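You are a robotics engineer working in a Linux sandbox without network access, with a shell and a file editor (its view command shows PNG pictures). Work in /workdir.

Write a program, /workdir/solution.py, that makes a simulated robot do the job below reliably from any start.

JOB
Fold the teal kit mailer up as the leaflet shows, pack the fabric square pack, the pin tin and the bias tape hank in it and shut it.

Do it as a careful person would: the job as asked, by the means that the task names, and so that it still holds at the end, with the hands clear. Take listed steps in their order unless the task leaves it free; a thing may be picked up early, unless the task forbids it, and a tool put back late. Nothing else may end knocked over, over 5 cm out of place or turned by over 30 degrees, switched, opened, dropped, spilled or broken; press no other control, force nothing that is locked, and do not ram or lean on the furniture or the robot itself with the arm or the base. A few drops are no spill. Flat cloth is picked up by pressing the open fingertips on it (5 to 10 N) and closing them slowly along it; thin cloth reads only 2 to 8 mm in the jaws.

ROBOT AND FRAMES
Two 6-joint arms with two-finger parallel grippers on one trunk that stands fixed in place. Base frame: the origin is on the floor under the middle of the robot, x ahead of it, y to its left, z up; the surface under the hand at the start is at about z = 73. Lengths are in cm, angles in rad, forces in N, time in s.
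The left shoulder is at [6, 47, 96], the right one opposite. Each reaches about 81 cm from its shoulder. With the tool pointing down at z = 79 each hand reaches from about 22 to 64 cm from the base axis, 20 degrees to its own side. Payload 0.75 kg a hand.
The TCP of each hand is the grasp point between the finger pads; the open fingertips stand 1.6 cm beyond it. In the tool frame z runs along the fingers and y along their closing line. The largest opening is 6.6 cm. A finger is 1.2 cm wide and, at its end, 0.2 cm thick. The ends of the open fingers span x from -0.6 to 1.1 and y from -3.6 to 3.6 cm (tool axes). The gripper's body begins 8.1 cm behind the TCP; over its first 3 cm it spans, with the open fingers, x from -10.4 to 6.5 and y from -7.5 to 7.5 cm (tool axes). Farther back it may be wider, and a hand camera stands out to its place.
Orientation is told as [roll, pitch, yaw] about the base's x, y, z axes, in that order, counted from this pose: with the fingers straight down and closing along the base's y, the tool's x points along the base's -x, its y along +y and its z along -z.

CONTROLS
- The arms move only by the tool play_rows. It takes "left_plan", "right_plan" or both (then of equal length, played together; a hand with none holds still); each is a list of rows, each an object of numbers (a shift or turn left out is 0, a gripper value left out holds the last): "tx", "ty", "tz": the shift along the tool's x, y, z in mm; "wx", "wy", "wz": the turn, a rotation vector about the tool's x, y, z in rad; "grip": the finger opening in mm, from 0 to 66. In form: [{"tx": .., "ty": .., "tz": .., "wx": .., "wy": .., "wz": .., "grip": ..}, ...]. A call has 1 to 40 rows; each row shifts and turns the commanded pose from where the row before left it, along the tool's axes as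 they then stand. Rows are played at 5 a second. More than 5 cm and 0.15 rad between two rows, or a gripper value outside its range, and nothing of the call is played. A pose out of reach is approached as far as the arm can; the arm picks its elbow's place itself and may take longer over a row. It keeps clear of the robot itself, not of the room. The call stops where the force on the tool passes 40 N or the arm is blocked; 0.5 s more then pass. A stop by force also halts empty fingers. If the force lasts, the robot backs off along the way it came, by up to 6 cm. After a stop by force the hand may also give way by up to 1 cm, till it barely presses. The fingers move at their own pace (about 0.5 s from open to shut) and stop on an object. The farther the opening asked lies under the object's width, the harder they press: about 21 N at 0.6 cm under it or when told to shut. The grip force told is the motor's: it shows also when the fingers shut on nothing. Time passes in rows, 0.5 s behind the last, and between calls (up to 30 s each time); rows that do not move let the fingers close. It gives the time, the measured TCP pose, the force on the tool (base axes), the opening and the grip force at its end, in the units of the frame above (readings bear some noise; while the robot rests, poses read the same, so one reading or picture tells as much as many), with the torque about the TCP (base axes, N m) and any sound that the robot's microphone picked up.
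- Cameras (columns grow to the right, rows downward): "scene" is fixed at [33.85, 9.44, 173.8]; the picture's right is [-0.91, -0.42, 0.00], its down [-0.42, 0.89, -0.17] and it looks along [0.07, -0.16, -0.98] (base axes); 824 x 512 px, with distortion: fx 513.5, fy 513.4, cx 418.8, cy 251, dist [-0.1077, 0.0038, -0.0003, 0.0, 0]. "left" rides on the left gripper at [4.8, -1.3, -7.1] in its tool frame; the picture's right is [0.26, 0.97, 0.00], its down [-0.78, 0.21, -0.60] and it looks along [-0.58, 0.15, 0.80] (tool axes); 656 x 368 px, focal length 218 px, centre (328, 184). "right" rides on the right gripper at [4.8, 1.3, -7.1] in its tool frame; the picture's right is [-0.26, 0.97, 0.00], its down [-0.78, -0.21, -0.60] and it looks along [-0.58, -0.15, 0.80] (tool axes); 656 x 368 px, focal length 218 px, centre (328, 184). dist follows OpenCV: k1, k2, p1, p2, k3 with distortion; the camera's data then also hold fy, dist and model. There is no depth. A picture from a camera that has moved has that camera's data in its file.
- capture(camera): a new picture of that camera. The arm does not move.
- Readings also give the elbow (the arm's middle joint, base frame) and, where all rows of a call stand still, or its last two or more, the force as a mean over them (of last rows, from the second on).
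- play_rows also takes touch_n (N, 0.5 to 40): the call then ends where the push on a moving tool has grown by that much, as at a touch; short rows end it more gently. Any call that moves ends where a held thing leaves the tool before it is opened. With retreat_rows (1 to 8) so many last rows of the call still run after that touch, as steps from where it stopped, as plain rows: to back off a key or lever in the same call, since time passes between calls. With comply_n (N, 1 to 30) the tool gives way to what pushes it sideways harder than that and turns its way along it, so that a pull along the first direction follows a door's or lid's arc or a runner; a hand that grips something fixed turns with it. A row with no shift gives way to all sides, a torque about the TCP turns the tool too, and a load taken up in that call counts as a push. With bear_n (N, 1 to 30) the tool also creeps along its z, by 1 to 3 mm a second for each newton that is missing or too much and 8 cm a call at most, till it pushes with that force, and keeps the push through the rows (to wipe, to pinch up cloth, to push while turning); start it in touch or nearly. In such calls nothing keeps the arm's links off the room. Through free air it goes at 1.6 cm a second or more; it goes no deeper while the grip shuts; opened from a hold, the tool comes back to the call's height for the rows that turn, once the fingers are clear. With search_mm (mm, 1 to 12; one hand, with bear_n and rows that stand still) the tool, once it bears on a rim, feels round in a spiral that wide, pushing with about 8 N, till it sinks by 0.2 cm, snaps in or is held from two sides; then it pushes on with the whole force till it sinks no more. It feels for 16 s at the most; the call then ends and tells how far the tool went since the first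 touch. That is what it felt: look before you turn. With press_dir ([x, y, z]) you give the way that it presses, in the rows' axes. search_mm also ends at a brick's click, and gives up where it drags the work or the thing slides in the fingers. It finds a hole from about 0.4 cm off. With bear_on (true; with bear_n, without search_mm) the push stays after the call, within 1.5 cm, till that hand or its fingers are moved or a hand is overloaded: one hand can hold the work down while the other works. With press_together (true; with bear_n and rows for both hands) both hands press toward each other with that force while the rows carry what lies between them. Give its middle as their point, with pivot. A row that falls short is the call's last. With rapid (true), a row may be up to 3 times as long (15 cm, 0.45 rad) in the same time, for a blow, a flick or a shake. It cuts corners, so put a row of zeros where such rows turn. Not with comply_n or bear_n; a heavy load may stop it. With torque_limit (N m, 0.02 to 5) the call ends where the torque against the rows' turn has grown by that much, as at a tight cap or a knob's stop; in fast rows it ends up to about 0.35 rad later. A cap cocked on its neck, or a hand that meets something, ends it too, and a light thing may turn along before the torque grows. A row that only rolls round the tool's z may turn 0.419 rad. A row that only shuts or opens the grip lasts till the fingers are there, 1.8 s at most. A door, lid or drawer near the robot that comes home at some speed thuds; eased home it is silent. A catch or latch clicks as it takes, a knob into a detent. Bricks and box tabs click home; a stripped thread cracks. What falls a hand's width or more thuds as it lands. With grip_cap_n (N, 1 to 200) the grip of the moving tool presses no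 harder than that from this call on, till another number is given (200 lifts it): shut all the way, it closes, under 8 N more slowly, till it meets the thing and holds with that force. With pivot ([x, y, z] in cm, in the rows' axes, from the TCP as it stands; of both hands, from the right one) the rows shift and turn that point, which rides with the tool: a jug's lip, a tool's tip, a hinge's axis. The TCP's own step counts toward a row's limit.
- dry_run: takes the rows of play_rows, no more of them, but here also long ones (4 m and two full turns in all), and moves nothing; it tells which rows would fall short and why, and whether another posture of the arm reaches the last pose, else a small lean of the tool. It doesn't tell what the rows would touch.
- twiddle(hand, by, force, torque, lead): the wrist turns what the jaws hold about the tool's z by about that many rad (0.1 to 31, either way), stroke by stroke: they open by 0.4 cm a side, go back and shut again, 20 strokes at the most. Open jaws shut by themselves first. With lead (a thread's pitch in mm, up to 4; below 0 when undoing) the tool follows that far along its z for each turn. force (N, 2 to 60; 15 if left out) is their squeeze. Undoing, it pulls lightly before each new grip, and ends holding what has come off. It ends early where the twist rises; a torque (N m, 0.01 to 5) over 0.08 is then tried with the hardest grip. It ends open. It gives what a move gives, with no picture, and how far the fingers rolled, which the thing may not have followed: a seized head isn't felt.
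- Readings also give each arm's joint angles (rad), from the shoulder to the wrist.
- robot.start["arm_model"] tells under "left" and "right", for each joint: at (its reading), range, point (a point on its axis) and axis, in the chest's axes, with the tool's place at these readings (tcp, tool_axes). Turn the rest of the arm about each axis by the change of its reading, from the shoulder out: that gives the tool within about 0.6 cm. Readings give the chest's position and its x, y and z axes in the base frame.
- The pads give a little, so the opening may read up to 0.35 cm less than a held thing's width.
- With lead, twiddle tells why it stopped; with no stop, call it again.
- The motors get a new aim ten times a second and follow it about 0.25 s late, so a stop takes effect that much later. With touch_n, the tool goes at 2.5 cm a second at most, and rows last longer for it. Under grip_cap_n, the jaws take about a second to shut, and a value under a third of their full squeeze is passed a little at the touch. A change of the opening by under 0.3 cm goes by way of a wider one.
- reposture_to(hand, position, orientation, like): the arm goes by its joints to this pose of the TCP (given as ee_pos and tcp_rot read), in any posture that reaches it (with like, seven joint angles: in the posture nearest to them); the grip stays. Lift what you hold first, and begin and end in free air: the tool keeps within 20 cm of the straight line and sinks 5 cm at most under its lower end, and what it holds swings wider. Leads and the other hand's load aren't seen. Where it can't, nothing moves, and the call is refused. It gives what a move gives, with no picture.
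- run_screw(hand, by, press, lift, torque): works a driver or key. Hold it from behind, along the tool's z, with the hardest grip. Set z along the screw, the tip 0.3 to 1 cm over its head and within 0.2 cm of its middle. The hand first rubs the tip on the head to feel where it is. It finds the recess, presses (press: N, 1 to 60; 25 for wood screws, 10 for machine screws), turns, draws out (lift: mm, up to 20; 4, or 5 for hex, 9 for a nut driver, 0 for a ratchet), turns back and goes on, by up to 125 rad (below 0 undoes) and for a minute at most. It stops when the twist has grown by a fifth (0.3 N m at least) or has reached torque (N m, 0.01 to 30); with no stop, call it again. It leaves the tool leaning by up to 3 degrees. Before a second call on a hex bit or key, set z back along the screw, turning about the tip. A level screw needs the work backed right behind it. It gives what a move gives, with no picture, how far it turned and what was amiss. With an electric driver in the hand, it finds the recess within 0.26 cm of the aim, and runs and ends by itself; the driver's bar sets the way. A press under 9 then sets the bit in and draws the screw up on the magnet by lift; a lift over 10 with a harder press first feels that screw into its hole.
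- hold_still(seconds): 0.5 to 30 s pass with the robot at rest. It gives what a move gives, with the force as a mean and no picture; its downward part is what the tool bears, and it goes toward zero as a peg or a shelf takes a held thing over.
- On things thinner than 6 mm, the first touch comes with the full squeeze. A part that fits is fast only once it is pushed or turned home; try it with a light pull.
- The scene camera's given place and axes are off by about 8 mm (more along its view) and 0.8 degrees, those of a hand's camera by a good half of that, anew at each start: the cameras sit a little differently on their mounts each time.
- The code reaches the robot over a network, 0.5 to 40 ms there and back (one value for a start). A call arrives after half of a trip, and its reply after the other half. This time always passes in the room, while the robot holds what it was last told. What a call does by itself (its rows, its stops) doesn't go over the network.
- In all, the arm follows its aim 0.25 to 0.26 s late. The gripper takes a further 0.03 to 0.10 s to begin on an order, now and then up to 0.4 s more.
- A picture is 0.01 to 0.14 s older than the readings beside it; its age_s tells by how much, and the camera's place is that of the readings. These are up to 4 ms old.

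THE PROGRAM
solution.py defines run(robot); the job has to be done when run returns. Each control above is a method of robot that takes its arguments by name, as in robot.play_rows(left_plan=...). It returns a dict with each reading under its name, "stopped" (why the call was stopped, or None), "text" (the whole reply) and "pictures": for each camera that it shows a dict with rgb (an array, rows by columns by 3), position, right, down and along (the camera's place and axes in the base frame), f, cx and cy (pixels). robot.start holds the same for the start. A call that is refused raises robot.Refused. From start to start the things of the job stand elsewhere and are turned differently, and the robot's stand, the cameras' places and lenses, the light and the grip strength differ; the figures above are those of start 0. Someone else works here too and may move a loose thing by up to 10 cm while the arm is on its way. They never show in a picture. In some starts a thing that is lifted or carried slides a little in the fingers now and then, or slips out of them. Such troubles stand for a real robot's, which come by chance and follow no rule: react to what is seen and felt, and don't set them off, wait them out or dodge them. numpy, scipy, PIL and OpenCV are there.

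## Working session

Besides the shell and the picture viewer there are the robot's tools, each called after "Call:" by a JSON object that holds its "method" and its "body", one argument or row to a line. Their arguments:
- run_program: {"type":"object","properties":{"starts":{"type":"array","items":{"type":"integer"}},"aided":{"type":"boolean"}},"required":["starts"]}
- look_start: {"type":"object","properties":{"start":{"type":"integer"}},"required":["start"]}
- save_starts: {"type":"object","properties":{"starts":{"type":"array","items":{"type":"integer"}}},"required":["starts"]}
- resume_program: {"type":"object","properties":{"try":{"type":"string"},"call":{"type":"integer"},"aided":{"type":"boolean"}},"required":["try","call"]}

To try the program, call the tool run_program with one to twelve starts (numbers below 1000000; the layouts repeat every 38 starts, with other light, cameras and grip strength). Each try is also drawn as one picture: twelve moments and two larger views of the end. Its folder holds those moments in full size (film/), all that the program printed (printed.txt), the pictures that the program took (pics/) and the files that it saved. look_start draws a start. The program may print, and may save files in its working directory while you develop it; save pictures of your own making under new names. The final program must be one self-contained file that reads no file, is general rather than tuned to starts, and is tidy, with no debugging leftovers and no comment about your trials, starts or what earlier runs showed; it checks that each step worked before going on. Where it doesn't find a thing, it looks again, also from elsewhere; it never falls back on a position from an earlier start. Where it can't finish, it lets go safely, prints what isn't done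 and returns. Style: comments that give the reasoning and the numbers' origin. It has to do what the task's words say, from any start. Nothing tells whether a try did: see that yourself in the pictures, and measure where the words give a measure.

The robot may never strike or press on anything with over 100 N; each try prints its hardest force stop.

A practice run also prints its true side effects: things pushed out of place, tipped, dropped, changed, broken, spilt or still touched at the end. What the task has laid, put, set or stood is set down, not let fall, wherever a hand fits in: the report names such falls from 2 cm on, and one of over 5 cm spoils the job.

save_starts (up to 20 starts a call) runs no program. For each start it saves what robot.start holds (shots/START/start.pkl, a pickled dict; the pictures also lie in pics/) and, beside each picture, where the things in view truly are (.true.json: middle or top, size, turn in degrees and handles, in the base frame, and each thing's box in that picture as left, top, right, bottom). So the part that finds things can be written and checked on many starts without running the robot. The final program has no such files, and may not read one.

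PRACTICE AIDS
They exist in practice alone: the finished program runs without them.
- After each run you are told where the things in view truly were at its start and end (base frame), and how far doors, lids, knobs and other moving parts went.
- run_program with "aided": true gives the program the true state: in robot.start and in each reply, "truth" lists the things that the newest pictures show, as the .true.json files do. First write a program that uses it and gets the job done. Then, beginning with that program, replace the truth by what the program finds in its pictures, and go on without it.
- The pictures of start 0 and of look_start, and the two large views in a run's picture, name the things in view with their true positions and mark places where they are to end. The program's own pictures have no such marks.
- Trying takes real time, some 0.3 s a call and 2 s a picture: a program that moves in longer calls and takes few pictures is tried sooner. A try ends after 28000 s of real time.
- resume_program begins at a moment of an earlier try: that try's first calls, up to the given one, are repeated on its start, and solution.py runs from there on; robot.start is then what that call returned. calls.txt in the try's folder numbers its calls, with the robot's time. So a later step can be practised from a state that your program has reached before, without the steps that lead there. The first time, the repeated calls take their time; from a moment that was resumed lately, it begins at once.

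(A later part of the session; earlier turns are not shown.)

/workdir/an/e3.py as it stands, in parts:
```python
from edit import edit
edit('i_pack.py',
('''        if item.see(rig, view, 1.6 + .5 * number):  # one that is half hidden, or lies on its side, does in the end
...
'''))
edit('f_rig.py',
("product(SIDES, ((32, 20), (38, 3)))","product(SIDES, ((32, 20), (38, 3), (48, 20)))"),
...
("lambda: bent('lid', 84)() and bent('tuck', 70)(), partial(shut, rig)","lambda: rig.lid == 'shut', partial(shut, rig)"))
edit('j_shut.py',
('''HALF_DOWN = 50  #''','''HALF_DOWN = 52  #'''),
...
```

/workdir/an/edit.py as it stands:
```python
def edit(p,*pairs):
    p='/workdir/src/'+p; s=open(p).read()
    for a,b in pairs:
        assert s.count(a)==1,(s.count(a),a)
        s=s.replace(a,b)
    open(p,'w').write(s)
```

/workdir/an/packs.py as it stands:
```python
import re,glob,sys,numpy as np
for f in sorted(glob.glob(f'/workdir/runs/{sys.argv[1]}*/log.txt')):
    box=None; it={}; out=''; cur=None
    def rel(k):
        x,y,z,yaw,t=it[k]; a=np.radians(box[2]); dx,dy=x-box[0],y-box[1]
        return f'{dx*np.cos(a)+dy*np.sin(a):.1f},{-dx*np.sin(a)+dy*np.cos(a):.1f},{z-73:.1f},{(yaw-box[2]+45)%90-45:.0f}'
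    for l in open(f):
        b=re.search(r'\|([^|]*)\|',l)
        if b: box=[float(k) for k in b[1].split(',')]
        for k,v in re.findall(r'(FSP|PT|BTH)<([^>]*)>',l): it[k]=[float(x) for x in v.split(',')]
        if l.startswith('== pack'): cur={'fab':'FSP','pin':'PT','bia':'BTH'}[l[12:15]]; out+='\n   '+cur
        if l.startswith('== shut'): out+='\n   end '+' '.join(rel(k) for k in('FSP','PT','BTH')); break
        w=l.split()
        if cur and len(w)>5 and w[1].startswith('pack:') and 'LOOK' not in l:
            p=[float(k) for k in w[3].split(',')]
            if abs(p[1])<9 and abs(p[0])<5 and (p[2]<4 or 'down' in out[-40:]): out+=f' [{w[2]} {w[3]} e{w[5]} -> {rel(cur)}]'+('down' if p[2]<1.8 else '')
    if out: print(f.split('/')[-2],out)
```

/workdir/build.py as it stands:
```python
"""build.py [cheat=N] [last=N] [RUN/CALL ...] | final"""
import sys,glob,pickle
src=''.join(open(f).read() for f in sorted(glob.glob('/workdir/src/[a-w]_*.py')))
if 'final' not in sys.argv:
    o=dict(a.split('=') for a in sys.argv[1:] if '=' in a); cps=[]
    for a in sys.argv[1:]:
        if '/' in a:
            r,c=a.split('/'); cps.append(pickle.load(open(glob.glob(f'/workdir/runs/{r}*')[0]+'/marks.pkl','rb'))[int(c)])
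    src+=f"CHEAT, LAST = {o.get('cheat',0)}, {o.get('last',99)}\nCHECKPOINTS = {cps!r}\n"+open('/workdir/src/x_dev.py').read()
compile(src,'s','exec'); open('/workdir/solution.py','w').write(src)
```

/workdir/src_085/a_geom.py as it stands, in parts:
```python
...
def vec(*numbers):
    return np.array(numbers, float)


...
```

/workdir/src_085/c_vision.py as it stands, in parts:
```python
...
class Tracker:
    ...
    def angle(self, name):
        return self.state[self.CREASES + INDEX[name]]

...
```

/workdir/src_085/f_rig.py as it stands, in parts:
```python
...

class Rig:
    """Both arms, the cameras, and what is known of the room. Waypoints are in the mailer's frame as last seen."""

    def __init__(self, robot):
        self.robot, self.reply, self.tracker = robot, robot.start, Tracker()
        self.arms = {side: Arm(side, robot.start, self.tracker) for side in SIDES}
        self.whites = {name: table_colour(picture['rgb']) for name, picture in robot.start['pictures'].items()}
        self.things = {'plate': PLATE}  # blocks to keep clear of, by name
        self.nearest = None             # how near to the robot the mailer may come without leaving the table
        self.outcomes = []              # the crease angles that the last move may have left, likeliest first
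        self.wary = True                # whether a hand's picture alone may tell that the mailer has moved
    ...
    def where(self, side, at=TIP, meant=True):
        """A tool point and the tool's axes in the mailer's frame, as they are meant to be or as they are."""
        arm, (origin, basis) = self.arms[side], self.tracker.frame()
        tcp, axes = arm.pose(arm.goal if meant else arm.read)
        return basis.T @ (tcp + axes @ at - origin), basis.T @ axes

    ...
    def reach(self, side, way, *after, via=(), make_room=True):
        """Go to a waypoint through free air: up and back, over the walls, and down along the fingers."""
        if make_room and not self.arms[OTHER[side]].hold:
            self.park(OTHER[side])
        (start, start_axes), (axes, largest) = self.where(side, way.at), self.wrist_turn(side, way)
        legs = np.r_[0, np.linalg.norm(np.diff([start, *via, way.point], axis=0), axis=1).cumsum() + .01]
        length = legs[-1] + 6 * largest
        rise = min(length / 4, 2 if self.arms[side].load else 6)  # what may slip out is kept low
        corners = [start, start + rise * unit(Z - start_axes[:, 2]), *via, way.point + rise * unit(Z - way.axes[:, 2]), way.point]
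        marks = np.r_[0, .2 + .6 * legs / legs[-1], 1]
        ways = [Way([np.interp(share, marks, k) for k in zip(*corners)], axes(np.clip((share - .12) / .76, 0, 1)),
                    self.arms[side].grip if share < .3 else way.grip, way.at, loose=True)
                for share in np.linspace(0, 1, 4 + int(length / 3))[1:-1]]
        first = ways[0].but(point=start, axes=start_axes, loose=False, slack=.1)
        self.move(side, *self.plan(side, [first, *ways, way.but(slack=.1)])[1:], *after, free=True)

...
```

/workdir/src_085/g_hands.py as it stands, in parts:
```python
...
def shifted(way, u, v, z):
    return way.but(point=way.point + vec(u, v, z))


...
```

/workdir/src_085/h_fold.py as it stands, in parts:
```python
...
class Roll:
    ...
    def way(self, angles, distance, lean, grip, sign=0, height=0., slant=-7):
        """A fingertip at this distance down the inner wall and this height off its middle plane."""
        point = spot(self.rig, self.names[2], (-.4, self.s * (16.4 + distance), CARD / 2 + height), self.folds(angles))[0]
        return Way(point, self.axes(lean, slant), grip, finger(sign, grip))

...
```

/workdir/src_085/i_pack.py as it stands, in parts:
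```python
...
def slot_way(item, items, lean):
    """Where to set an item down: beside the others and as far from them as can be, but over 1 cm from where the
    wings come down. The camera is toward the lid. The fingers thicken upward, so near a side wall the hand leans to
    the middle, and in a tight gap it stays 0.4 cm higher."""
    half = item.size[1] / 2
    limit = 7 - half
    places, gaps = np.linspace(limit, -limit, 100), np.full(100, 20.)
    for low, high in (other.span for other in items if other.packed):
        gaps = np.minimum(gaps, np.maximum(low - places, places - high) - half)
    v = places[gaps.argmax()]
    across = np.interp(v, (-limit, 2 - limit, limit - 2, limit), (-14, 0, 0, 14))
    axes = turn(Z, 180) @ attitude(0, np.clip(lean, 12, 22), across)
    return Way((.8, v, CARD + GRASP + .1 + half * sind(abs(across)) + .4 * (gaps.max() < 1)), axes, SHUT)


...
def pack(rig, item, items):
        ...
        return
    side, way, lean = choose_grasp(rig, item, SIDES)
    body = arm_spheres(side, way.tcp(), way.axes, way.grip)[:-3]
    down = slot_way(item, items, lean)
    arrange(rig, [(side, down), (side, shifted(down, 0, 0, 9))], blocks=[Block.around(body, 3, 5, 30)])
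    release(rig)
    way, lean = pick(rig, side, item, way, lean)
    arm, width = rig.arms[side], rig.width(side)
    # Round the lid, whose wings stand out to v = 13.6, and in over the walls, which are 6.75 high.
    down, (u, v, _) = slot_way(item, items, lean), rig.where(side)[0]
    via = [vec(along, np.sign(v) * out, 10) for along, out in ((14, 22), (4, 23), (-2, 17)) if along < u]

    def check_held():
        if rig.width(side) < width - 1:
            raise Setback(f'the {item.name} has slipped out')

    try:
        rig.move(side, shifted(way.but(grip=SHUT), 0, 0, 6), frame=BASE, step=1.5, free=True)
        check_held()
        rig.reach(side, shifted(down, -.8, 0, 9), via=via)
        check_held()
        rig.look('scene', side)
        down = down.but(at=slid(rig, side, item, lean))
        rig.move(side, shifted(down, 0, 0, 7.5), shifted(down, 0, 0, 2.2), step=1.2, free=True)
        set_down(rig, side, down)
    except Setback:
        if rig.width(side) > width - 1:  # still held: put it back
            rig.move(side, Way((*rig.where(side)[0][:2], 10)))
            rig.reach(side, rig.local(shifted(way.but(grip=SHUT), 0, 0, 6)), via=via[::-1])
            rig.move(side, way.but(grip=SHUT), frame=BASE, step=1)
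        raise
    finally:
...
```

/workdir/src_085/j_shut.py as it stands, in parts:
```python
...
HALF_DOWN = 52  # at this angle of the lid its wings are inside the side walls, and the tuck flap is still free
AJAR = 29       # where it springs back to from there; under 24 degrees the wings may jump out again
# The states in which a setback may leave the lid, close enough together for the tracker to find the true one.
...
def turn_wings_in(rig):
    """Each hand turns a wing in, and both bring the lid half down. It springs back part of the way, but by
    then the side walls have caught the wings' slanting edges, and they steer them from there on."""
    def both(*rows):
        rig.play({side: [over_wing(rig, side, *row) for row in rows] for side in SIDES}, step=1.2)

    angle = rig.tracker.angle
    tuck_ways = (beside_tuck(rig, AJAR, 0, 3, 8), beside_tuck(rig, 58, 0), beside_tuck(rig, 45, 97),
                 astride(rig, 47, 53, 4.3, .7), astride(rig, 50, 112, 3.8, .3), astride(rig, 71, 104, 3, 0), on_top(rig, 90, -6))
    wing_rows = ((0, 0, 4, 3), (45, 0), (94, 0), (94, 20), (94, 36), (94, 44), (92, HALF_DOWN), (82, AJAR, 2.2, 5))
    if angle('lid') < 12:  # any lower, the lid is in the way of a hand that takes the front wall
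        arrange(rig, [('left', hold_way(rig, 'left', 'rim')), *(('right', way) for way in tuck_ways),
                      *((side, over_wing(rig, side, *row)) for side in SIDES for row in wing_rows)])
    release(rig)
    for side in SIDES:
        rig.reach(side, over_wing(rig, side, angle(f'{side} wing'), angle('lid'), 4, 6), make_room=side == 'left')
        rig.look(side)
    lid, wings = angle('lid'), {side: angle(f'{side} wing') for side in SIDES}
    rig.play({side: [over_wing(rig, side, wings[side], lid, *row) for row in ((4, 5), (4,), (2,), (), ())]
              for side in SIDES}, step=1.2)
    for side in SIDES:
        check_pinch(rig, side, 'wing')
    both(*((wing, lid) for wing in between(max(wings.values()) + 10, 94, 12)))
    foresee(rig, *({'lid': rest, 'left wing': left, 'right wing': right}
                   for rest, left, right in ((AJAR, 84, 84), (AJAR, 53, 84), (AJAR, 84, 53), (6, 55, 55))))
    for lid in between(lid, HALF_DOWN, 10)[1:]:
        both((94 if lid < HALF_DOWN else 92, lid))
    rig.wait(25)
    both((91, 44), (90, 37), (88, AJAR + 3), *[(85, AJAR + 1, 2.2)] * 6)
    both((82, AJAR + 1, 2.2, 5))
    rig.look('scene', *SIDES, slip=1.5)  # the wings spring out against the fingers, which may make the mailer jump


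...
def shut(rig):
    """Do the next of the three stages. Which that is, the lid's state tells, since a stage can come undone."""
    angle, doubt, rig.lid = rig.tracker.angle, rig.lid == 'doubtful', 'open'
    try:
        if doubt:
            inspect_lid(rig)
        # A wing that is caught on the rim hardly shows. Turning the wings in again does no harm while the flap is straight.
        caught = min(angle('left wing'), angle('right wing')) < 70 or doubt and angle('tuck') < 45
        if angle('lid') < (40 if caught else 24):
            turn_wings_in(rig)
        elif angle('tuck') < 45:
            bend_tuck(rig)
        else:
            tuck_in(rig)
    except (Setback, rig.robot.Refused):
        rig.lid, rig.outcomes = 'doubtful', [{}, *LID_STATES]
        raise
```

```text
start 185: the program ran to its end; ended at 1793 s after 652 calls; force stops 0; side effects: none; picture: runs/085_start185/film.png
truly, at the start (base frame, cm): teal kit mailer middle [32.3, -17.3, 73.1], turned -91.0 degrees; fabric square pack middle [42.0, 12.0, 74.2], turned -93.0 degrees; teal kit mailer inside top [32.7, -17.3, 73.3], turned -91.0 degrees; pin tin middle [49.7, 10.6, 74.2], turned -102.0 degrees; bias tape hank middle [57.2, 10.4, 74.2], turned -94.0 degrees; teal kit mailer left inner wall middle [32.6, 2.1, 73.1], turned to 0.0 degrees (shut 90.0, open 0.0); teal kit mailer left wall top middle [32.6, -1.4, 73.1], turned to 0.0 degrees (shut 90.0, open 0.0); teal kit mailer left outer wall middle [32.5, -4.8, 73.1], turned to -0.0 degrees (shut 90.0, open 0.0); notions tray middle [49.4, 11.0, 73.6], turned -97.0 degrees; teal kit mailer left back ear middle [41.2, -6.0, 73.1], turned to 0.0 degrees (shut 90.0, open 0.0); teal kit mailer left front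 ear middle [23.9, -5.7, 73.1], turned to -0.0 degrees (shut 90.0, open 0.0); teal kit mailer front wall middle [23.6, -17.2, 73.1], turned to 0.0 degrees (shut 90.0, open 0.0); teal kit mailer back wall middle [41.2, -17.5, 73.1], turned to -0.0 degrees (shut 90.0, open 0.0); teal kit mailer left lid wing middle [50.0, -7.1, 73.1], turned to 0.0 degrees (shut 90.0, open 0.0); teal kit mailer right outer wall middle [32.1, -29.8, 73.1], turned to -0.0 degrees (shut 90.0, open 0.0); teal kit mailer right front ear middle [23.5, -28.7, 73.1], turned to -0.0 degrees (shut 90.0, open 0.0)
truly, at the end (base frame, cm): teal kit mailer middle [33.2, -8.2, 73.1], turned -134.0 degrees; fabric square pack middle [36.5, -4.5, 74.1], turned -132.0 degrees; teal kit mailer inside top [33.5, -8.4, 73.3], turned -134.0 degrees; pin tin middle [30.4, -13.5, 74.1], turned -44.0 degrees; bias tape hank middle [32.4, -9.4, 74.1], turned -49.0 degrees; teal kit mailer right lid wing middle [28.0, -14.9, 83.3], turned to 84.0 degrees (shut 90.0, open 0.0); teal kit mailer right wall top middle [26.9, -14.7, 79.5], turned to 80.6 degrees (shut 90.0, open 0.0); teal kit mailer right outer wall middle [26.7, -14.9, 76.3], turned to 89.6 degrees (shut 90.0, open 0.0); teal kit mailer right inner wall middle [27.2, -14.4, 76.5], turned to 98.6 degrees (shut 90.0, open 0.0); teal kit mailer lid middle [35.3, -10.2, 84.3], turned to 26.1 degrees (shut 90.0, open 0.0); teal kit mailer tuck flap middle [32.6, -7.7, 91.7], turned to -1.5 degrees (shut 90.0, open 0.0); mailer flap middle [58.0, -39.1, 75.5], turned to -0.0 degrees (shut 0.0, open 135.0); teal kit mailer back wall middle [37.2, -12.0, 76.3], turned to 91.2 degrees (shut 90.0, open 0.0); padded mailer middle [60.4, -55.2, 73.7],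 turned 8.0 degrees; teal kit mailer front wall middle [29.1, -4.2, 76.3], turned to 88.7 degrees (shut 90.0, open 0.0); teal kit mailer left lid wing middle [39.8, -2.7, 83.3], turned to 82.5 degrees (shut 90.0, open 0.0)
truly, parts that move: teal kit mailer left inner wall turns from 90 (shut) to 0 (open) degrees: 0 at the start, -6 to 112.6 on the way, 85.4 at the end; teal kit mailer left wall top turns from 90 (shut) to 0 (open) degrees: 0 at the start, -3.5 to 98 on the way, 94 at the end; teal kit mailer left outer wall turns from 90 (shut) to 0 (open) degrees: -0 at the start, -2.2 to 90.4 on the way, 89.6 at the end; teal kit mailer left back ear turns from 90 (shut) to 0 (open) degrees: 0 at the start, -6.4 to 136.9 on the way, 89.5 at the end; teal kit mailer left front ear turns from 90 (shut) to 0 (open) degrees: -0 at the start, -19.4 to 145.3 on the way, 89.5 at the end; teal kit mailer front wall turns from 90 (shut) to 0 (open) degrees: 0 at the start, 0 to 145 on the way, 88.7 at the end; teal kit mailer back wall turns from 90 (shut) to 0 (open) degrees: -0 at the start, -0.1 to 91.2 on the way, 91.2 at the end; teal kit mailer left lid wing turns from 90 (shut) to 0 (open) degrees: 0 at the start, 0 to 98.8 on the way, 82.5 at the end
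Setback: a wing is caught on the rim
Setback: a wing is caught on the rim
Setback: a pose is out of reach
Setback: a pose is out of reach
Setback: a pose is out of reach
 0 1x2 2x2 3x2 4 5x2 6 7 8 9 10 11 12 13 14 15 16 17 18 19 20 21x9(568reach 570reach 574reach 579reach) NOT DONE shut the lid
```

```bash
cd /workdir; for s in 163 185; do echo "=== $s"; awk '/== shut the lid/{f=1} f' runs/085_start$s/log.txt | sed -E 's/(FSP|PT|BTH)<[^>]*> //g' | cut -c1-150 | head -48; done
```

```text
=== 163
== shut the lid call 445 t 1172.0
-- try 1 call 445
447 park:973 l -31.3,40.5,22.7 e -0.1,-0.1,-0.2 F 1,1,4 g6.60 
448 pinch_wall:1103 r -5.7,-3.6,9.2 e -0.1,0.1,0.2 F -0,2,3 g3.99 
449 pinch_wall:1104 LOOK r(0.97,0.03) ok 35.1,-7.7,-29.7 err 0.1,-0.4,-0.7 
450 pinch_wall:1106 r -5.8,-2.9,3.4 e -0.2,0.1,-0.2 F 0,5,9 g0.18 
451 carry:1162 r -2.8,-4.4,3.5 e -0.2,-0.1,-0.1 F 0,6,-3 g0.18 |36.4,-7.6,-6.0,0.1,0.0| 
453 carry:1165 LOOK s(0.55,0.02) r(0.97,0.04) ok 36.5,-8.0,-6.8 err 0.2,-0.4,-0.8 
454 arrange:1203 r -5.7,-2.9,3.5 e -0.3,-0.0,-0.1 F 4,5,-4 g0.18 
455 let_go:1149 r -5.6,-3.7,9.5 e -0.2,-0.0,-0.0 F -1,-1,-6 g3.99 
456 park:973 r -4.1,-35.7,22.8 e 0.1,0.1,-0.2 F 1,-1,3 g6.60 
457 turn_wings_in:1804 l 7.6,12.7,19.0 e -0.1,-0.1,-0.3 F 1,-1,4 g3.97 
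458 turn_wings_in:1805 LOOK l(0.62,0.06) ok 36.5,-8.0,-6.8 err 0.2,-0.4,-0.8 
459 turn_wings_in:1804 r 7.5,-12.9,19.3 e 0.0,0.0,-0.0 F 1,0,4 g3.98 
460 turn_wings_in:1805 LOOK r(0.52,0.04) ok 36.5,-8.0,-6.8 err 0.2,-0.4,-0.8 
461 turn_wings_in:1807 l 5.8,11.7,13.0 e -0.3,0.1,-0.4 F -16,12,-2 g0.22 |36.1,-7.5,-6.0,0.2,1.0| 
461 turn_wings_in:1807 r 5.8,-11.6,13.6 e -0.1,-0.0,0.1 F -6,-5,2 g0.16 
462 turn_wings_in:1811 l 2.1,8.2,13.4 e -0.5,0.1,-0.2 F -6,7,0 g0.39 |35.9,-7.3,-5.0,0.3,1.0| LW=93 RW=96 
462 turn_wings_in:1811 r 2.4,-8.0,13.7 e -0.1,0.1,0.1 F -4,-7,2 g0.31 
463 turn_wings_in:1815 l 1.1,8.2,12.6 e -0.4,0.1,-0.4 F 11,-14,-3 g0.38 |35.9,-7.5,-5.0,0.1,1.0| L=8 
463 turn_wings_in:1815 r 1.3,-8.0,13.2 e -0.1,0.1,0.1 F 6,9,-1 g0.36 
464 turn_wings_in:1815 l 0.0,8.1,11.9 e -0.5,-0.0,-0.4 F 9,-13,-6 g0.39 |36.2,-7.6,-4.0,0.2,1.0| RW=98 L=15 
464 turn_wings_in:1815 r 0.4,-8.0,12.5 e -0.1,0.2,0.2 F 5,9,0 g0.36 
465 turn_wings_in:1815 l -0.8,8.1,11.3 e -0.4,-0.0,-0.1 F 7,-11,-5 g0.42 |36.4,-7.4,-4.0,0.3,2.0| L=22 LI=99 
465 turn_wings_in:1815 r -0.4,-7.9,11.7 e -0.1,0.2,0.2 F 2,4,7 g0.37 
466 turn_wings_in:1815 l -1.4,8.1,10.3 e -0.3,0.0,-0.1 F 1,-4,2 g0.42 RW=96 L=31 
466 turn_wings_in:1815 r -1.2,-7.9,10.6 e -0.2,0.2,0.2 F 1,4,5 g0.34 
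467 turn_wings_in:1815 l -1.8,8.1,9.2 e -0.2,-0.0,-0.2 F 2,-4,4 g0.42 L=40 
467 turn_wings_in:1815 r -1.7,-7.8,9.5 e -0.1,0.3,0.2 F -1,3,5 g0.34 
468 turn_wings_in:1815 l -2.0,8.3,8.0 e -0.1,0.1,-0.1 F 2,-4,3 g0.40 RW=94 L=49 
468 turn_wings_in:1815 r -2.0,-8.0,8.3 e -0.1,0.3,0.2 F -0,-0,6 g0.35 
470 turn_wings_in:1817 l -0.8,9.2,11.0 e -0.1,-0.1,0.1 F 0,-1,-6 g2.25 |34.3,-7.8,-19.0,0.0,0.0| RW=82 LW=82 L=22 
470 turn_wings_in:1817 r -0.7,-9.2,11.0 e -0.1,0.0,0.1 F -2,-1,-6 g2.23 
471 turn_wings_in:1818 l -4.0,10.3,14.7 e -0.1,0.2,-0.0 F 5,-9,-4 g2.25 RW=80 LW=80 
471 turn_wings_in:1818 r -3.8,-10.4,14.7 e 0.1,-0.2,-0.0 F 3,8,-4 g2.23 
474 turn_wings_in:1819 LOOK s(0.32,0.03) l(0.96,0.01) r(0.94,0.01) ok 34.2,-8.0,-19.6 err -0.1,-0.2,-0.6 [L=23] [LW=81] [RW=80] 
-- try 2 call 474
475 park:973 r 5.8,-35.0,23.1 e -0.0,0.0,0.1 F -0,3,3 g6.62 B=91 
476 turn_wings_in:1804 l -3.2,11.5,16.7 e -0.1,0.3,-0.0 F 0,-1,4 g4.06 
477 turn_wings_in:1805 LOOK l(0.94,0.03) ok 34.3,-8.2,-19.5 err -0.0,-0.4,-0.5 
478 turn_wings_in:1804 r -3.1,-11.3,16.8 e 0.0,0.0,0.1 F -0,2,4 g4.00 
479 turn_wings_in:1805 LOOK r(0.94,0.04) ok 34.3,-8.0,-19.1 err -0.0,-0.2,-0.1 
480 turn_wings_in:1807 l -0.4,8.3,12.0 e -0.3,-0.6,0.3 F 4,-8,3 g0.21 |33.4,-8.7,-22.0,0.5,3.0| 
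480 turn_wings_in:1807 r 0.4,-9.4,11.5 e 0.5,-0.5,-0.2 F 1,7,0 g0.48 
481 turn_wings_in:1811 l -0.9,7.1,11.9 e -0.7,-1.0,0.3 F -6,2,8 g0.30 |33.3,-8.6,-20.0,0.1,1.0| RW=95 LW=94 
481 turn_wings_in:1811 r 0.5,-9.2,10.8 e 0.7,-1.0,-0.8 F 3,-9,-1 g0.37 
482 turn_wings_in:1815 l -1.6,7.3,11.0 e -0.6,-0.9,0.4 F -1,-3,8 g0.32 |33.7,-8.4,-20.0,0.1,1.0| LW=96 L=30 
482 turn_wings_in:1815 r 0.1,-9.0,10.0 e 1.1,-0.8,-0.6 F 4,3,-0 g0.37 
=== 185
== shut the lid call 454 t 1177.0
-- try 1 call 454
456 park:973 l -36.3,34.6,23.2 e 0.0,-0.1,0.2 F 1,2,4 g6.60 
457 pinch_wall:1103 r -5.5,-3.6,9.0 e 0.1,0.1,-0.0 F -1,1,4 g3.99 
458 pinch_wall:1104 LOOK r(0.94,0.04) ok 35.2,-7.4,-38.8 err 0.3,-0.3,0.2 
459 pinch_wall:1106 r -5.7,-2.9,3.6 e -0.1,0.1,0.1 F -2,6,11 g0.19 |35.7,-7.7,-39.0,0.0,0.0| 
460 carry:1162 r -1.6,-3.7,3.7 e 0.1,-0.2,0.1 F -0,-7,1 g0.19 |38.0,-7.5,-8.0,0.1,0.0| LT=80 
462 carry:1165 LOOK s(0.48,0.03) r(0.96,0.04) ok 37.6,-7.2,-7.6 err -0.4,0.3,0.4 
463 arrange:1203 r -5.6,-2.9,3.7 e -0.0,-0.2,0.1 F -2,-5,2 g0.19 
464 let_go:1149 r -5.6,-3.6,9.6 e -0.0,-0.0,0.1 F -0,-0,-6 g3.97 |38.0,-7.3,-7.0,0.0,0.0| 
465 park:973 r -4.9,-36.8,22.9 e -0.1,0.0,-0.1 F 1,-1,4 g6.58 
466 turn_wings_in:1804 l 7.1,13.0,19.1 e -0.0,0.1,-0.3 F 3,-2,4 g4.00 
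467 turn_wings_in:1805 LOOK l(0.71,0.05) ok 37.7,-6.9,-8.1 err -0.3,0.4,-1.1 
468 turn_wings_in:1804 r 6.8,-12.9,19.5 e -0.1,0.0,0.1 F 1,-0,5 g4.01 
469 turn_wings_in:1805 LOOK r(0.56,0.03) ok 37.6,-6.7,-7.3 err -0.4,0.6,-0.3 
470 turn_wings_in:1807 l 5.7,11.6,13.5 e 0.0,-0.0,0.0 F -15,11,-0 g0.19 RW=4 
470 turn_wings_in:1807 r 5.5,-11.5,13.4 e -0.1,0.1,-0.1 F -6,-5,0 g0.19 
471 turn_wings_in:1811 l 2.0,8.2,13.5 e -0.2,0.1,0.0 F 4,-4,3 g0.31 |37.7,-6.8,-8.0,0.1,0.0| RW=94 LW=96 
471 turn_wings_in:1811 r 2.1,-8.2,13.3 e -0.1,-0.0,-0.1 F -5,-8,2 g0.37 
472 turn_wings_in:1815 l 1.2,8.2,13.0 e -0.0,0.1,0.1 F 11,-13,-1 g0.31 L=9 
472 turn_wings_in:1815 r 1.2,-8.1,12.8 e 0.0,-0.0,-0.1 F 6,9,-1 g0.34 
473 turn_wings_in:1815 l 0.2,8.1,12.2 e -0.1,0.0,0.1 F 8,-12,-0 g0.31 L=18 
473 turn_wings_in:1815 r 0.3,-8.2,12.1 e -0.0,-0.0,-0.1 F 4,6,2 g0.34 
474 turn_wings_in:1815 l -0.6,8.0,11.4 e -0.1,-0.1,0.2 F 7,-13,1 g0.36 |37.9,-7.0,-9.0,0.2,1.0| L=25 
474 turn_wings_in:1815 r -0.5,-8.3,11.3 e 0.0,-0.1,0.0 F 1,1,6 g0.34 
475 turn_wings_in:1815 l -1.2,8.0,10.6 e -0.0,-0.2,0.3 F 1,-3,5 g0.36 L=34 
475 turn_wings_in:1815 r -1.0,-8.2,10.3 e 0.2,-0.1,0.0 F 1,4,6 g0.34 
476 turn_wings_in:1815 l -1.7,8.0,9.4 e -0.1,-0.1,0.2 F 1,-3,4 g0.36 L=42 
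476 turn_wings_in:1815 r -1.4,-8.2,9.4 e 0.2,-0.0,0.1 F 1,4,6 g0.36 
477 turn_wings_in:1815 l -2.1,8.2,8.2 e -0.1,-0.0,0.1 F 2,-3,3 g0.35 LW=94 L=51 
477 turn_wings_in:1815 r -1.8,-8.3,8.3 e 0.2,-0.0,0.2 F 1,0,7 g0.35 
479 turn_wings_in:1817 l -0.8,9.2,11.0 e -0.1,-0.1,0.1 F -1,0,-7 g2.20 |36.7,-7.2,-17.0,0.0,0.0| RW=84 LW=85 L=27 
479 turn_wings_in:1817 r -0.7,-9.2,10.8 e -0.0,0.1,-0.1 F -1,-0,-7 g2.23 
480 turn_wings_in:1818 l -3.8,10.3,14.7 e 0.1,0.1,0.1 F 6,-10,-5 g2.20 
480 turn_wings_in:1818 r -4.0,-10.2,14.6 e -0.1,-0.1,-0.1 F 4,8,-4 g2.23 
483 turn_wings_in:1819 LOOK s(0.38,0.03) l(0.96,0.00) r(0.95,0.01) ok 36.2,-6.8,-17.0 err -0.5,0.4,-0.0 [L=27] [LW=85] [RW=83] 
-- try 2 call 483
484 park:973 r 2.6,-37.0,22.9 e -0.1,0.1,-0.1 F -0,2,4 g6.61 
485 press_on:1095 l -2.2,11.2,8.6 e -0.2,0.0,0.1 F -8,4,5 g0.01 
486 press_on:1096 LOOK l(0.97,0.01) ok 36.2,-7.0,-16.9 err -0.5,0.2,0.1 
487 press_on:1097 l -2.0,8.8,7.8 e 0.0,0.1,0.0 F -9,5,4 g0.01 
488 press_on:1098 l -1.9,8.8,6.5 e 0.1,0.1,-0.4 F 7,-3,16 g0.01 LT=92 LW=83 LI=88 
489 bend_tuck:1833 r -1.5,-10.4,19.5 e -0.2,-0.0,0.1 F -3,-3,4 g3.02 H 6,-3,17 LT=95 LI=86 
490 bend_tuck:1835 LOOK r(0.82,0.00) ok 36.3,-6.8,-16.0 err -0.4,0.4,1.0 LT:80/95 LI:100/86 [T=0] 
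491 bend_tuck:1837 r -0.5,-8.4,19.9 e 0.1,-0.0,0.1 F -4,-5,5 g3.02 H 4,-3,18 
492 bend_tuck:1842 r -1.8,-6.5,19.1 e 0.3,-0.1,0.2 F 1,1,7 g0.17 H 5,-2,18 T=3 
493 bend_tuck:1845 r -2.5,-6.5,18.6 e 1.5,-0.1,1.0 F 8,2,10 g0.18 H 5,-2,17 T=12 L=29 
494 back_off:1950 r -2.4,-6.5,18.7 e 0.1,0.0,0.0 F -2,-2,0 g0.18 H 4,-2,17 
```

```bash
cd /workdir; python an/packs.py 085 2>&1 | cut -c1-220 | head -60
```

```text
085_start152 
   FSP [l 0.9,4.5,3.6 e0.1,0.0,0.1 -> 0.9,4.4,4.1,2]
   PT [l 0.8,-4.9,3.3 e-0.0,0.1,-0.0 -> 1.3,-4.8,3.7,0]
   BTH [l 0.9,-0.5,3.4 e0.1,-0.1,0.1 -> 1.1,-0.3,3.0,0]
   end 0.7,5.1,1.1,4 1.4,-5.6,1.1,1 1.3,-0.5,1.1,1
085_start153 
   FSP
085_start154 
   FSP [r 0.8,4.3,3.6 e0.0,-0.1,0.1 -> 1.0,4.1,4.0,1]
   PT [l 0.8,-4.8,3.3 e-0.0,0.2,-0.1 -> 1.1,-4.7,3.7,-1]
   BTH [l 1.0,-0.7,3.7 e0.2,-0.0,0.4 -> 1.0,-0.8,3.8,0]
   end 1.0,5.1,1.1,0 1.6,-5.9,1.1,-1 1.1,-0.7,1.1,0
085_start161 
   FSP [r 0.7,4.5,3.4 e-0.1,0.1,-0.1 -> 0.9,4.3,3.7,5]
   PT [r 0.8,-5.1,3.3 e-0.0,-0.1,-0.1 -> 0.9,-5.0,3.4,-4]
   BTH [r 0.8,-0.7,3.3 e-0.0,-0.1,0.0 -> 1.1,-0.8,3.6,-1]
   end 0.7,5.0,1.1,5 1.5,-5.8,1.1,0 1.1,-0.7,1.1,-1
085_start163 
   FSP [r 0.7,4.3,3.5 e-0.1,-0.2,-0.0 -> 0.9,4.1,3.3,0]
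   PT [l 0.7,-5.0,3.2 e-0.1,-0.0,-0.2 -> 0.9,-4.8,3.9,-2]
   BTH [l 0.7,-0.8,3.3 e-0.1,-0.0,0.0 -> 0.8,-0.8,3.7,0]
   end 1.1,5.3,1.1,-7 1.1,-6.3,1.1,0 1.0,-0.8,1.1,0
085_start165 
   FSP [l 0.9,4.6,3.4 e0.1,0.1,-0.1 -> 0.9,4.4,4.0,2]
   PT [l 0.7,-4.8,2.9 e-0.1,0.2,-0.4 -> 0.5,-4.7,3.5,-1]
   BTH [l 0.8,-0.4,3.4 e0.0,0.0,0.1 -> 0.8,-0.4,3.1,-2]
   end 0.9,5.1,1.1,3 0.7,-6.1,1.1,-1 1.0,-0.8,1.1,-2
085_start172 
   FSP [l 0.9,4.5,3.5 e0.1,0.1,0.0 -> 1.1,4.5,4.2,2]
   PT [l 0.8,-4.8,3.1 e-0.0,0.2,-0.3 -> 0.6,-4.7,3.6,-3]
   BTH [l 0.9,-0.4,3.3 e0.1,0.1,-0.0 -> 0.9,-0.4,3.7,0]
   end 1.3,5.4,1.1,0 1.2,-5.6,1.1,1 1.0,-0.4,1.1,0
085_start173 
   FSP [l 0.8,4.6,3.5 e0.0,0.1,-0.0 -> 0.8,4.4,4.0,1]
   PT [l 0.7,-4.9,3.2 e-0.1,0.1,-0.1 -> 0.6,-4.7,3.8,-3]
   BTH [l 0.9,-0.3,3.2 e0.1,0.2,-0.1 -> 0.7,-0.2,3.8,1]
   end 0.8,5.2,1.1,1 0.8,-5.3,1.1,1 0.8,-0.3,1.1,1
085_start180 
   FSP [l 0.8,4.5,3.4 e-0.0,0.1,-0.1 -> 1.0,4.5,4.0,2]
   PT [l 0.8,-4.9,3.4 e0.0,0.1,-0.0 -> 1.0,-4.7,3.9,-3]
   BTH [l 0.8,-0.6,3.2 e0.0,-0.0,-0.1 -> 0.8,-0.5,3.8,1]
   end 1.1,5.0,1.1,2 1.4,-6.2,1.1,3 0.8,-0.9,1.1,0
085_start182 
   FSP [r 0.9,4.4,3.5 e0.1,-0.1,0.0 -> 1.2,4.3,4.1,0]
   PT [r 0.7,-5.1,3.4 e-0.1,-0.1,-0.0 -> 1.0,-5.2,3.8,-2]
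   BTH [r 0.7,-0.7,3.3 e-0.1,-0.1,0.0 -> 0.4,-0.7,3.3,3]
   end 1.1,4.9,1.1,1 1.3,-6.3,1.1,1 0.7,-0.9,1.1,1
085_start185 
   FSP [l 0.7,4.6,3.3 e-0.1,0.1,-0.2 -> 0.5,4.4,3.9,2]
   PT [l 0.7,-4.9,3.3 e-0.1,0.1,-0.1 -> 0.7,-4.7,3.6,-1]
   BTH [l 0.7,-0.5,3.0 e-0.1,-0.1,-0.3 -> 0.5,-0.3,3.4,1]
   end 0.6,4.6,1.1,3 0.8,-6.2,1.1,-1 0.7,-1.0,1.1,0
085_start189 
   FSP [r 0.7,4.4,3.6 e-0.1,-0.1,0.1 -> 0.7,4.2,4.1,2]
   PT [l 0.6,-4.7,3.2 e-0.2,0.3,-0.2 -> 0.8,-4.7,3.9,-2]
   BTH [l 1.1,-0.6,3.9 e0.3,-0.2,0.6 -> 1.1,-0.5,4.4,0]
   end 0.8,5.0,1.1,1 0.8,-6.2,1.1,0 1.0,-0.7,1.1,-1
```

```bash
cd /workdir; awk '/== pack the fabric/{f=1} f' runs/085_start153/log.txt | cut -c1-200 | head -34; echo; awk '/== pack the bias/{f=1} /== shut/{f=0} f' runs/085_start182/log.txt | cut -c1-200 | tail -9;  awk '/== pack the bias/{f=1} /== shut/{f=0} f' runs/085_start180/log.txt | cut -c1-200 | tail -6; for s in 152 165 189 161 172 173 154 180 182; do grep -m1 "turn_wings_in:1817 l" -B2 runs/085_start$s/log.txt | sed -E 's/(FSP|PT|BTH)<[^>]*> //g' | cut -c20-150 | sed -n '1p;3p'; done
```

```text
== pack the fabric square pack call 384 t 1006.3
-- try 1 call 384
385 park:973 l 0.6,55.8,22.8 e -0.2,0.1,-0.2 F 1,-2,4 g6.60 L=-1 B=89 
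386 park:973 r -8.6,-29.8,22.9 e 0.0,-0.1,-0.1 F 2,-1,4 g6.57 
388 pinch_wall:1103 r -5.6,-3.7,9.1 e 0.1,0.0,0.1 F 1,1,4 g3.98 
389 pinch_wall:1104 LOOK r(0.98,0.00) ok 33.3,-12.5,6.2 err 0.4,0.2,0.2 
390 pinch_wall:1106 r -5.4,-3.0,3.5 e 0.2,0.0,-0.1 F 4,5,9 g0.16 |33.2,-12.6,7.0,0.1,0.0| 
391 carry:1162 r 3.3,-18.3,3.6 e -0.1,0.2,-0.0 F 0,-1,7 g0.16 |40.2,-24.4,43.0,0.0,0.0| 
393 carry:1165 LOOK s(0.57,0.00) r(0.95,0.00) ok 40.8,-24.0,43.0 err 0.6,0.4,0.0 
394 arrange:1203 r -5.9,-3.1,3.6 e 0.1,0.2,-0.0 F -1,-0,6 g0.16 
395 let_go:1149 r -5.9,-4.0,9.6 e 0.1,0.1,0.1 F -2,1,-6 g3.97 
396 pick:1647 r 21.3,15.7,6.4 e 0.1,-0.2,-0.0 F 2,2,3 g6.56 |43.5,-20.4,42.0,5.6,81.0| LW=2 L=1 
398 pick:1655 r 22.5,14.9,2.7 e 0.1,0.1,-0.1 F -19,-3,4 g6.58 
399 pick:1656 r 23.7,14.9,2.3 e 0.7,0.3,1.6 F -19,-2,13 g6.58 |43.1,-18.7,38.0,6.3,85.0| FSP<48.1,2.9,74.2,18.0,1.0> PT<46.2,10.2,74.2,11.0,0.0> BTH<43.5,17.2,74.2,20.0,0.0> LW=16 T=2 
400 pick:1657 r 24.1,13.9,2.5 e 1.2,-0.7,1.8 F 9,0,10 g0.00 |42.1,-16.7,35.0,5.8,85.0| FSP<48.2,5.1,74.2,14.0,0.0> PT<46.5,11.9,74.2,9.0,0.0> BTH<44.0,19.0,74.2,18.0,0.0> LW=10 
401 back_off:1950 l 36.3,58.0,22.6 e -0.0,0.0,-0.0 F -0,-1,-1 g6.60 
402 let_go:1149 l 36.3,57.9,28.5 e -0.0,-0.0,-0.1 F -0,-1,-4 g6.60 
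403 back_off:1950 r 24.2,13.9,2.6 e 0.1,0.0,0.2 F 8,1,-0 g0.00 |42.1,-16.7,35.0,6.0,85.0| LW=6 
404 let_go:1149 r 22.4,14.3,8.1 e -0.0,-0.2,-0.0 F 22,4,-4 g0.00 |41.7,-16.8,35.0,5.6,82.0| LW=4 
405 park:973 l 36.5,57.9,23.1 e 0.0,0.2,0.1 F 1,1,4 g6.60 
407 park:973 r -22.2,-5.1,22.9 e 0.0,0.1,-0.1 F 1,-1,3 g6.61 
408 find_mailer:1918 LOOK s(0.63,0.06) ok 45.9,-8.2,-28.0 err 4.2,8.6,-63.0 
-- try 2 call 409
411 pinch_wall:1103 r -5.1,-2.6,11.8 e 0.5,1.2,2.8 F -0,-5,24 g4.03 |42.2,-16.3,34.0,5.9,89.0| F=91 B=91 LW=16 L=4 
412 pinch_wall:1104 LOOK r(0.97,0.19) ok 43.2,-8.8,-16.5 err 1.0,7.5,-50.5 L:-1/4 LW:-0/16 
413 pinch_wall:1106 r -3.5,-0.6,11.9 e 0.0,0.0,0.0 F -4,-11,-0 g4.01 stopped in row 3 (right hand): the force on the tool passed its limit at 42 N (the readings are from after the stop); the commanded
414 back_off:1950 l -29.6,45.4,22.9 e 0.0,0.0,0.0 F -3,-1,-1 g6.60 
415 let_go:1149 l -29.5,45.5,28.8 e 0.0,0.0,-0.1 F -1,1,-5 g6.60 
416 back_off:1950 r -3.4,-0.6,12.0 e 0.0,0.1,0.1 F -3,-5,1 g0.01 
417 let_go:1149 r -3.7,-1.9,17.5 e 0.1,0.1,-0.3 F -1,0,-6 g0.01 
418 park:973 l -29.3,45.5,23.2 e -0.1,0.1,0.2 F -0,1,3 g6.60 
419 park:973 r -4.9,-37.1,22.9 e -0.0,0.1,-0.1 F 3,-0,4 g6.60 
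420 find_mailer:1918 LOOK s(0.62,0.06) ok 45.8,-7.2,-32.0 err 3.2,8.9,-72.0 
-- try 3 call 421

452 pack:1706 r 2.7,31.7,7.3 e 0.1,0.1,0.3 F 1,-1,-6 g3.84 BTH<52.8,2.6,80.2,-94.0,0.0> 
454 pack:1708 r -0.1,-0.7,9.9 e -0.1,-0.0,-0.2 F 1,2,6 g3.84 BTH<34.9,-24.2,82.8,153.0,11.0> 
456 pack:1710 LOOK s(0.39,0.03) r(0.96,0.09) ok 35.2,-23.7,-27.8 err -0.2,-0.1,0.2 
458 pack:1712 r 0.7,-0.7,3.3 e -0.1,-0.1,0.0 F -0,2,3 g3.84 BTH<35.5,-24.5,76.3,154.0,11.0> 
459 set_down:1678 r 0.8,-0.6,2.1 e -0.0,0.0,0.0 F -1,0,4 g3.84 BTH<35.6,-24.5,75.1,154.0,11.0> 
460 set_down:1678 r 0.8,-0.7,1.7 e 0.0,-0.0,0.2 F -3,-5,8 g3.84 BTH<35.6,-24.6,74.6,154.0,10.0> 
461 set_down:1678 r 0.9,-0.6,1.5 e 0.1,0.1,0.4 F -3,-3,13 g3.84 
462 pack:1723 r -0.0,-0.5,10.1 e -0.0,0.0,-0.0 F 0,-1,-6 g4.52 |35.6,-23.2,-28.0,0.0,0.0| FSP<38.9,-19.4,74.1,-117.0,0.0> PT<33.8,-29.4,74.1,153.0,0.0> BTH<35.8,-24.3,74.1,153.0,0.0> 
463 pack:1725 LOOK r(0.97,0.05) ok 35.4,-23.3,-28.0 err -0.2,-0.1,-0.0 
458 pack:1712 l 0.8,-0.6,3.2 e 0.0,-0.0,-0.1 F 1,-2,2 g3.69 BTH<38.1,-3.8,76.8,-1.0,1.0> 
459 set_down:1678 l 0.7,-0.6,2.0 e -0.1,-0.1,-0.1 F -0,-2,3 g3.69 BTH<38.1,-3.8,75.6,-1.0,1.0> 
460 set_down:1678 l 0.7,-0.5,1.5 e -0.1,0.1,0.0 F -5,7,5 g3.69 BTH<38.0,-3.7,75.0,-1.0,1.0> 
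461 set_down:1678 l 0.7,-0.6,1.4 e -0.1,-0.1,0.3 F -3,3,7 g3.69 
462 pack:1723 l 0.0,-0.4,10.2 e 0.1,0.0,0.1 F 0,-1,-5 g4.40 |37.3,-2.9,-2.0,0.0,0.0| FSP<38.6,2.1,74.1,0.0,0.0> PT<38.5,-9.1,74.1,1.0,0.0> BTH<38.1,-3.8,74.1,-2.0,0.0> 
463 pack:1725 LOOK l(0.96,0.06) ok 37.2,-2.9,-1.8 err -0.1,0.0,0.2 
815 l -1.9,8.1,8.0 e 0.1,-0.1,-0.1 F 2,-3,3 g0.36 |36.3,-4.1,-2.0,0.1,0.0| LW=93 RW=93 L=51 
817 l -0.7,8.9,10.9 e 0.0,-0.3,0.0 F -2,-0,-6 g2.23 |34.7,-4.3,-12.0,0.0,0.0| RW=84 LW=85 L=26 
815 l -2.0,8.3,8.1 e -0.0,0.1,-0.0 F 2,-4,2 g0.37 |35.6,-3.0,-2.0,0.2,1.0| RW=92 L=49 
817 l -0.8,9.2,11.0 e -0.1,-0.1,0.1 F -1,-0,-6 g2.26 |34.5,-3.5,-9.0,0.0,0.0| RW=85 LW=86 L=29 
815 l -1.9,8.4,8.1 e 0.0,0.1,-0.1 F 1,-1,4 g0.38 LW=92 L=49 
817 l -0.7,9.2,11.1 e 0.1,-0.1,0.2 F -0,1,-5 g2.15 |40.6,-7.1,-8.0,0.0,0.0| RW=83 LW=84 L=25 
815 l -2.0,8.2,8.0 e -0.1,-0.0,-0.1 F 1,-1,5 g0.34 RW=93 LW=93 L=50 
817 l -0.7,9.2,10.9 e -0.0,-0.1,0.0 F -0,-0,-6 g2.22 |36.5,-9.5,-2.0,0.0,0.0| LW=86 RW=86 L=31 
815 l -1.8,8.2,8.3 e 0.2,-0.0,0.2 F 1,-3,5 g0.41 LW=93 RW=93 L=49 
817 l -0.8,9.0,11.0 e -0.1,-0.2,0.1 F -1,-0,-7 g2.16 |35.2,-4.1,-4.0,0.0,0.0| RW=86 LW=86 L=32 
815 l -1.9,8.3,8.2 e 0.1,0.0,0.1 F 2,-3,3 g0.36 RW=92 LW=94 L=51 
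817 l -0.7,9.1,11.1 e 0.1,-0.1,0.2 F -1,0,-6 g2.23 |41.9,2.2,6.0,0.0,0.0| RW=87 LW=87 L=33 
815 l -2.2,8.2,8.1 e -0.2,-0.1,-0.0 F 1,-4,3 g0.39 LW=92 RW=94 L=50 
817 l -0.8,9.1,11.1 e -0.1,-0.1,0.3 F -2,2,-7 g2.25 |35.8,-9.8,-9.0,0.0,0.0| RW=86 LW=86 L=31 
815 l -2.0,8.3,8.0 e -0.0,0.0,-0.1 F 1,-3,4 g0.37 LW=93 L=50 
817 l -0.8,9.2,10.9 e -0.1,-0.1,0.0 F -2,-0,-7 g2.23 RW=86 LW=86 L=32 
815 l -1.8,8.3,8.0 e 0.2,0.1,-0.1 F 1,-4,3 g0.35 LW=94 L=49 
817 l -0.5,9.4,11.2 e 0.2,0.1,0.3 F -1,-1,-5 g2.26 |35.5,-11.8,-6.0,0.0,0.0| RW=86 LW=86 L=31 
```

```bash
cd /workdir/an; cat > e4.py <<'EOF'
from edit import edit
edit('i_pack.py',
('''the hand leans to
    the middle, and in a tight gap it stays 0.4 cm higher."""''','''the hand leans to
    the middle. They don't fit into a tight gap, where they would wedge the neighbours apart, so there they stop at
    the neighbours' top, and the item slides down its last 1.3 cm."""'''),
("+ .4 * (gaps.max() < 1))","+ 1.2 * (gaps.max() < 1))"),
('''    # Round the lid, whose wings stand out to v = 13.6, and in over the walls, which are 6.75 high.
    down, (u, v, _) = slot_way(item, items, lean), rig.where(side)[0]
    via = [vec(along, np.sign(v) * out, 10) for along, out in ((14, 22), (4, 23), (-2, 17)) if along < u]
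''','''    down, via = slot_way(item, items, lean), round_lid(rig.where(side)[0])
'''),
("shifted(down, 0, 0, 7.5), shifted(down, 0, 0, 2.2), step","shifted(down, 0, 0, 7), shifted(down, 0, 0, 2.2), step"))
edit('f_rig.py',
('''

class Rig:''','''

def round_lid(point):
    """The corners of a way from a point to the mailer's opening: round the upright lid,
    whose wings stand out to v = 13.6, and in over the walls, which are 6.75 high."""
    return [vec(u, np.copysign(v, point[1]), 10) for u, v in ((14, 22), (4, 23), (-2, 17)) if u < point[0]]


def detour(start, end):
    """Corners for a way that would go through the upright lid, at u = 5.65. The planner only mends near misses."""
    front, behind = sorted((start, end), key=lambda point: point[0])
    if front[0] > 2 or behind[0] < 10 or abs(np.interp(5.65, (front[0], behind[0]), (front[1], behind[1]))) > 18:
        return []
    return round_lid(behind)[::1 if behind is start else -1]


class Rig:'''),
('''        legs = np.r_[0,''','''        via = via or (detour(start, way.point) if self.tracker.angle('back') > 70 else [])
        legs = np.r_[0,'''))
edit('j_shut.py',
('''AJAR = 29       # where it springs back to from there; under 24 degrees the wings may jump out again''',
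 '''AJAR = 36       # where it springs back to from there, braked by the wings; under 30 degrees they may jump out again'''),
("(92, HALF_DOWN), (82, AJAR, 2.2, 5))","(92, HALF_DOWN), (87, 44, 2.2, 5))"),
("((AJAR, 84, 84), (AJAR, 53, 84), (AJAR, 84, 53), (6, 55, 55))","((AJAR, 87, 87), (25, 83, 83), (25, 53, 83), (25, 83, 53), (6, 55, 55))"),
('''    both((91, 44), (90, 37), (88, AJAR + 3), *[(85, AJAR + 1, 2.2)] * 6)
    both((82, AJAR + 1, 2.2, 5))
''','''    both((90, 48), (88, 45), *[(87, 44, 2.2)] * 6)  # let go while the wings are deep inside, so that they rub on the walls
    both((87, 44, 2.2, 5))
'''),
("slip=1.5)  # the wings spring out against the fingers, which may make the mailer jump","slip=1.5)  # a wing that springs out against a finger makes the mailer jump"),
('''        caught = min(angle('left wing'), angle('right wing')) < 70 or doubt and angle('tuck') < 45
        if angle('lid') < (40 if caught else 24):
''','''        wings_out = min(angle('left wing'), angle('right wing')) < 70
        if angle('lid') < (40 if wings_out else 32 if doubt and angle('tuck') < 45 else 24):
'''))
EOF
python e4.py; cd ..; grep -h "passed its limit" -B2 runs/085_start{154,189}/log.txt | cut -c1-130; grep -n "== pack the bias" runs/085_start163/log.txt; python build.py 085_start163/$(grep "== pack the bias" runs/085_start163/log.txt | awk '{print $7}')
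```

```text
-- try 6 call 554
555 tuck_in:1875 r 0.7,-1.1,10.5 e 0.4,-0.1,-0.0 F 1,2,4 g6.20 H 1,1,20 
556 tuck_in:1877 r 0.4,-0.8,9.9 e 0.0,0.0,0.0 F -0,-1,4 g6.06 stopped in row 3 (right hand): the force on the tool passed its limi
--
163 lift:1280 r -4.0,-4.1,0.3 e 0.9,-0.1,-0.1 F 2,-0,16 g3.20 |39.1,-22.3,4.0,0.0,0.0| F=54 
164 lift:1290 r -5.4,-4.1,0.1 e 1.1,-0.0,-0.2 F 9,4,8 g1.90 |38.6,-22.4,4.0,0.0,0.0| F=84 
165 lift:1293 r -5.0,-3.9,0.1 e 0.0,0.0,0.0 F -1,1,6 g5.54 stopped in row 2 (right hand): the force on the tool passed its limit a
415:== pack the bias tape hank call 425 t 1124.5
Traceback (most recent call last):
  File "/workdir/build.py", line 8, in <module>
    r,c=a.split('/'); cps.append(pickle.load(open(glob.glob(f'/workdir/runs/{r}*')[0]+'/marks.pkl','rb'))[int(c)])
                                                                                                          ~~~^^^
ValueError: invalid literal for int() with base 10: 'call'
```

```bash
cd /workdir; grep -H "== pack the bias" runs/085_start{163,185,182,152}/log.txt; python build.py 085_start163/425 085_start153/384 $(for s in 185 182 152; do echo 085_start$s/$(grep "== pack the bias" runs/085_start$s/log.txt | awk '{print $8}'); done); sed -n 424,427p runs/085_start163/calls.txt | cut -c1-100
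```

```text
runs/085_start163/log.txt:== pack the bias tape hank call 425 t 1124.5
runs/085_start185/log.txt:== pack the bias tape hank call 434 t 1129.4
runs/085_start182/log.txt:== pack the bias tape hank call 436 t 1108.2
runs/085_start152/log.txt:== pack the bias tape hank call 407 t 1034.8
424 1124.5 s play_rows
425 1124.5 s capture
426 1133.2 s play_rows
427 1135.4 s play_rows
```

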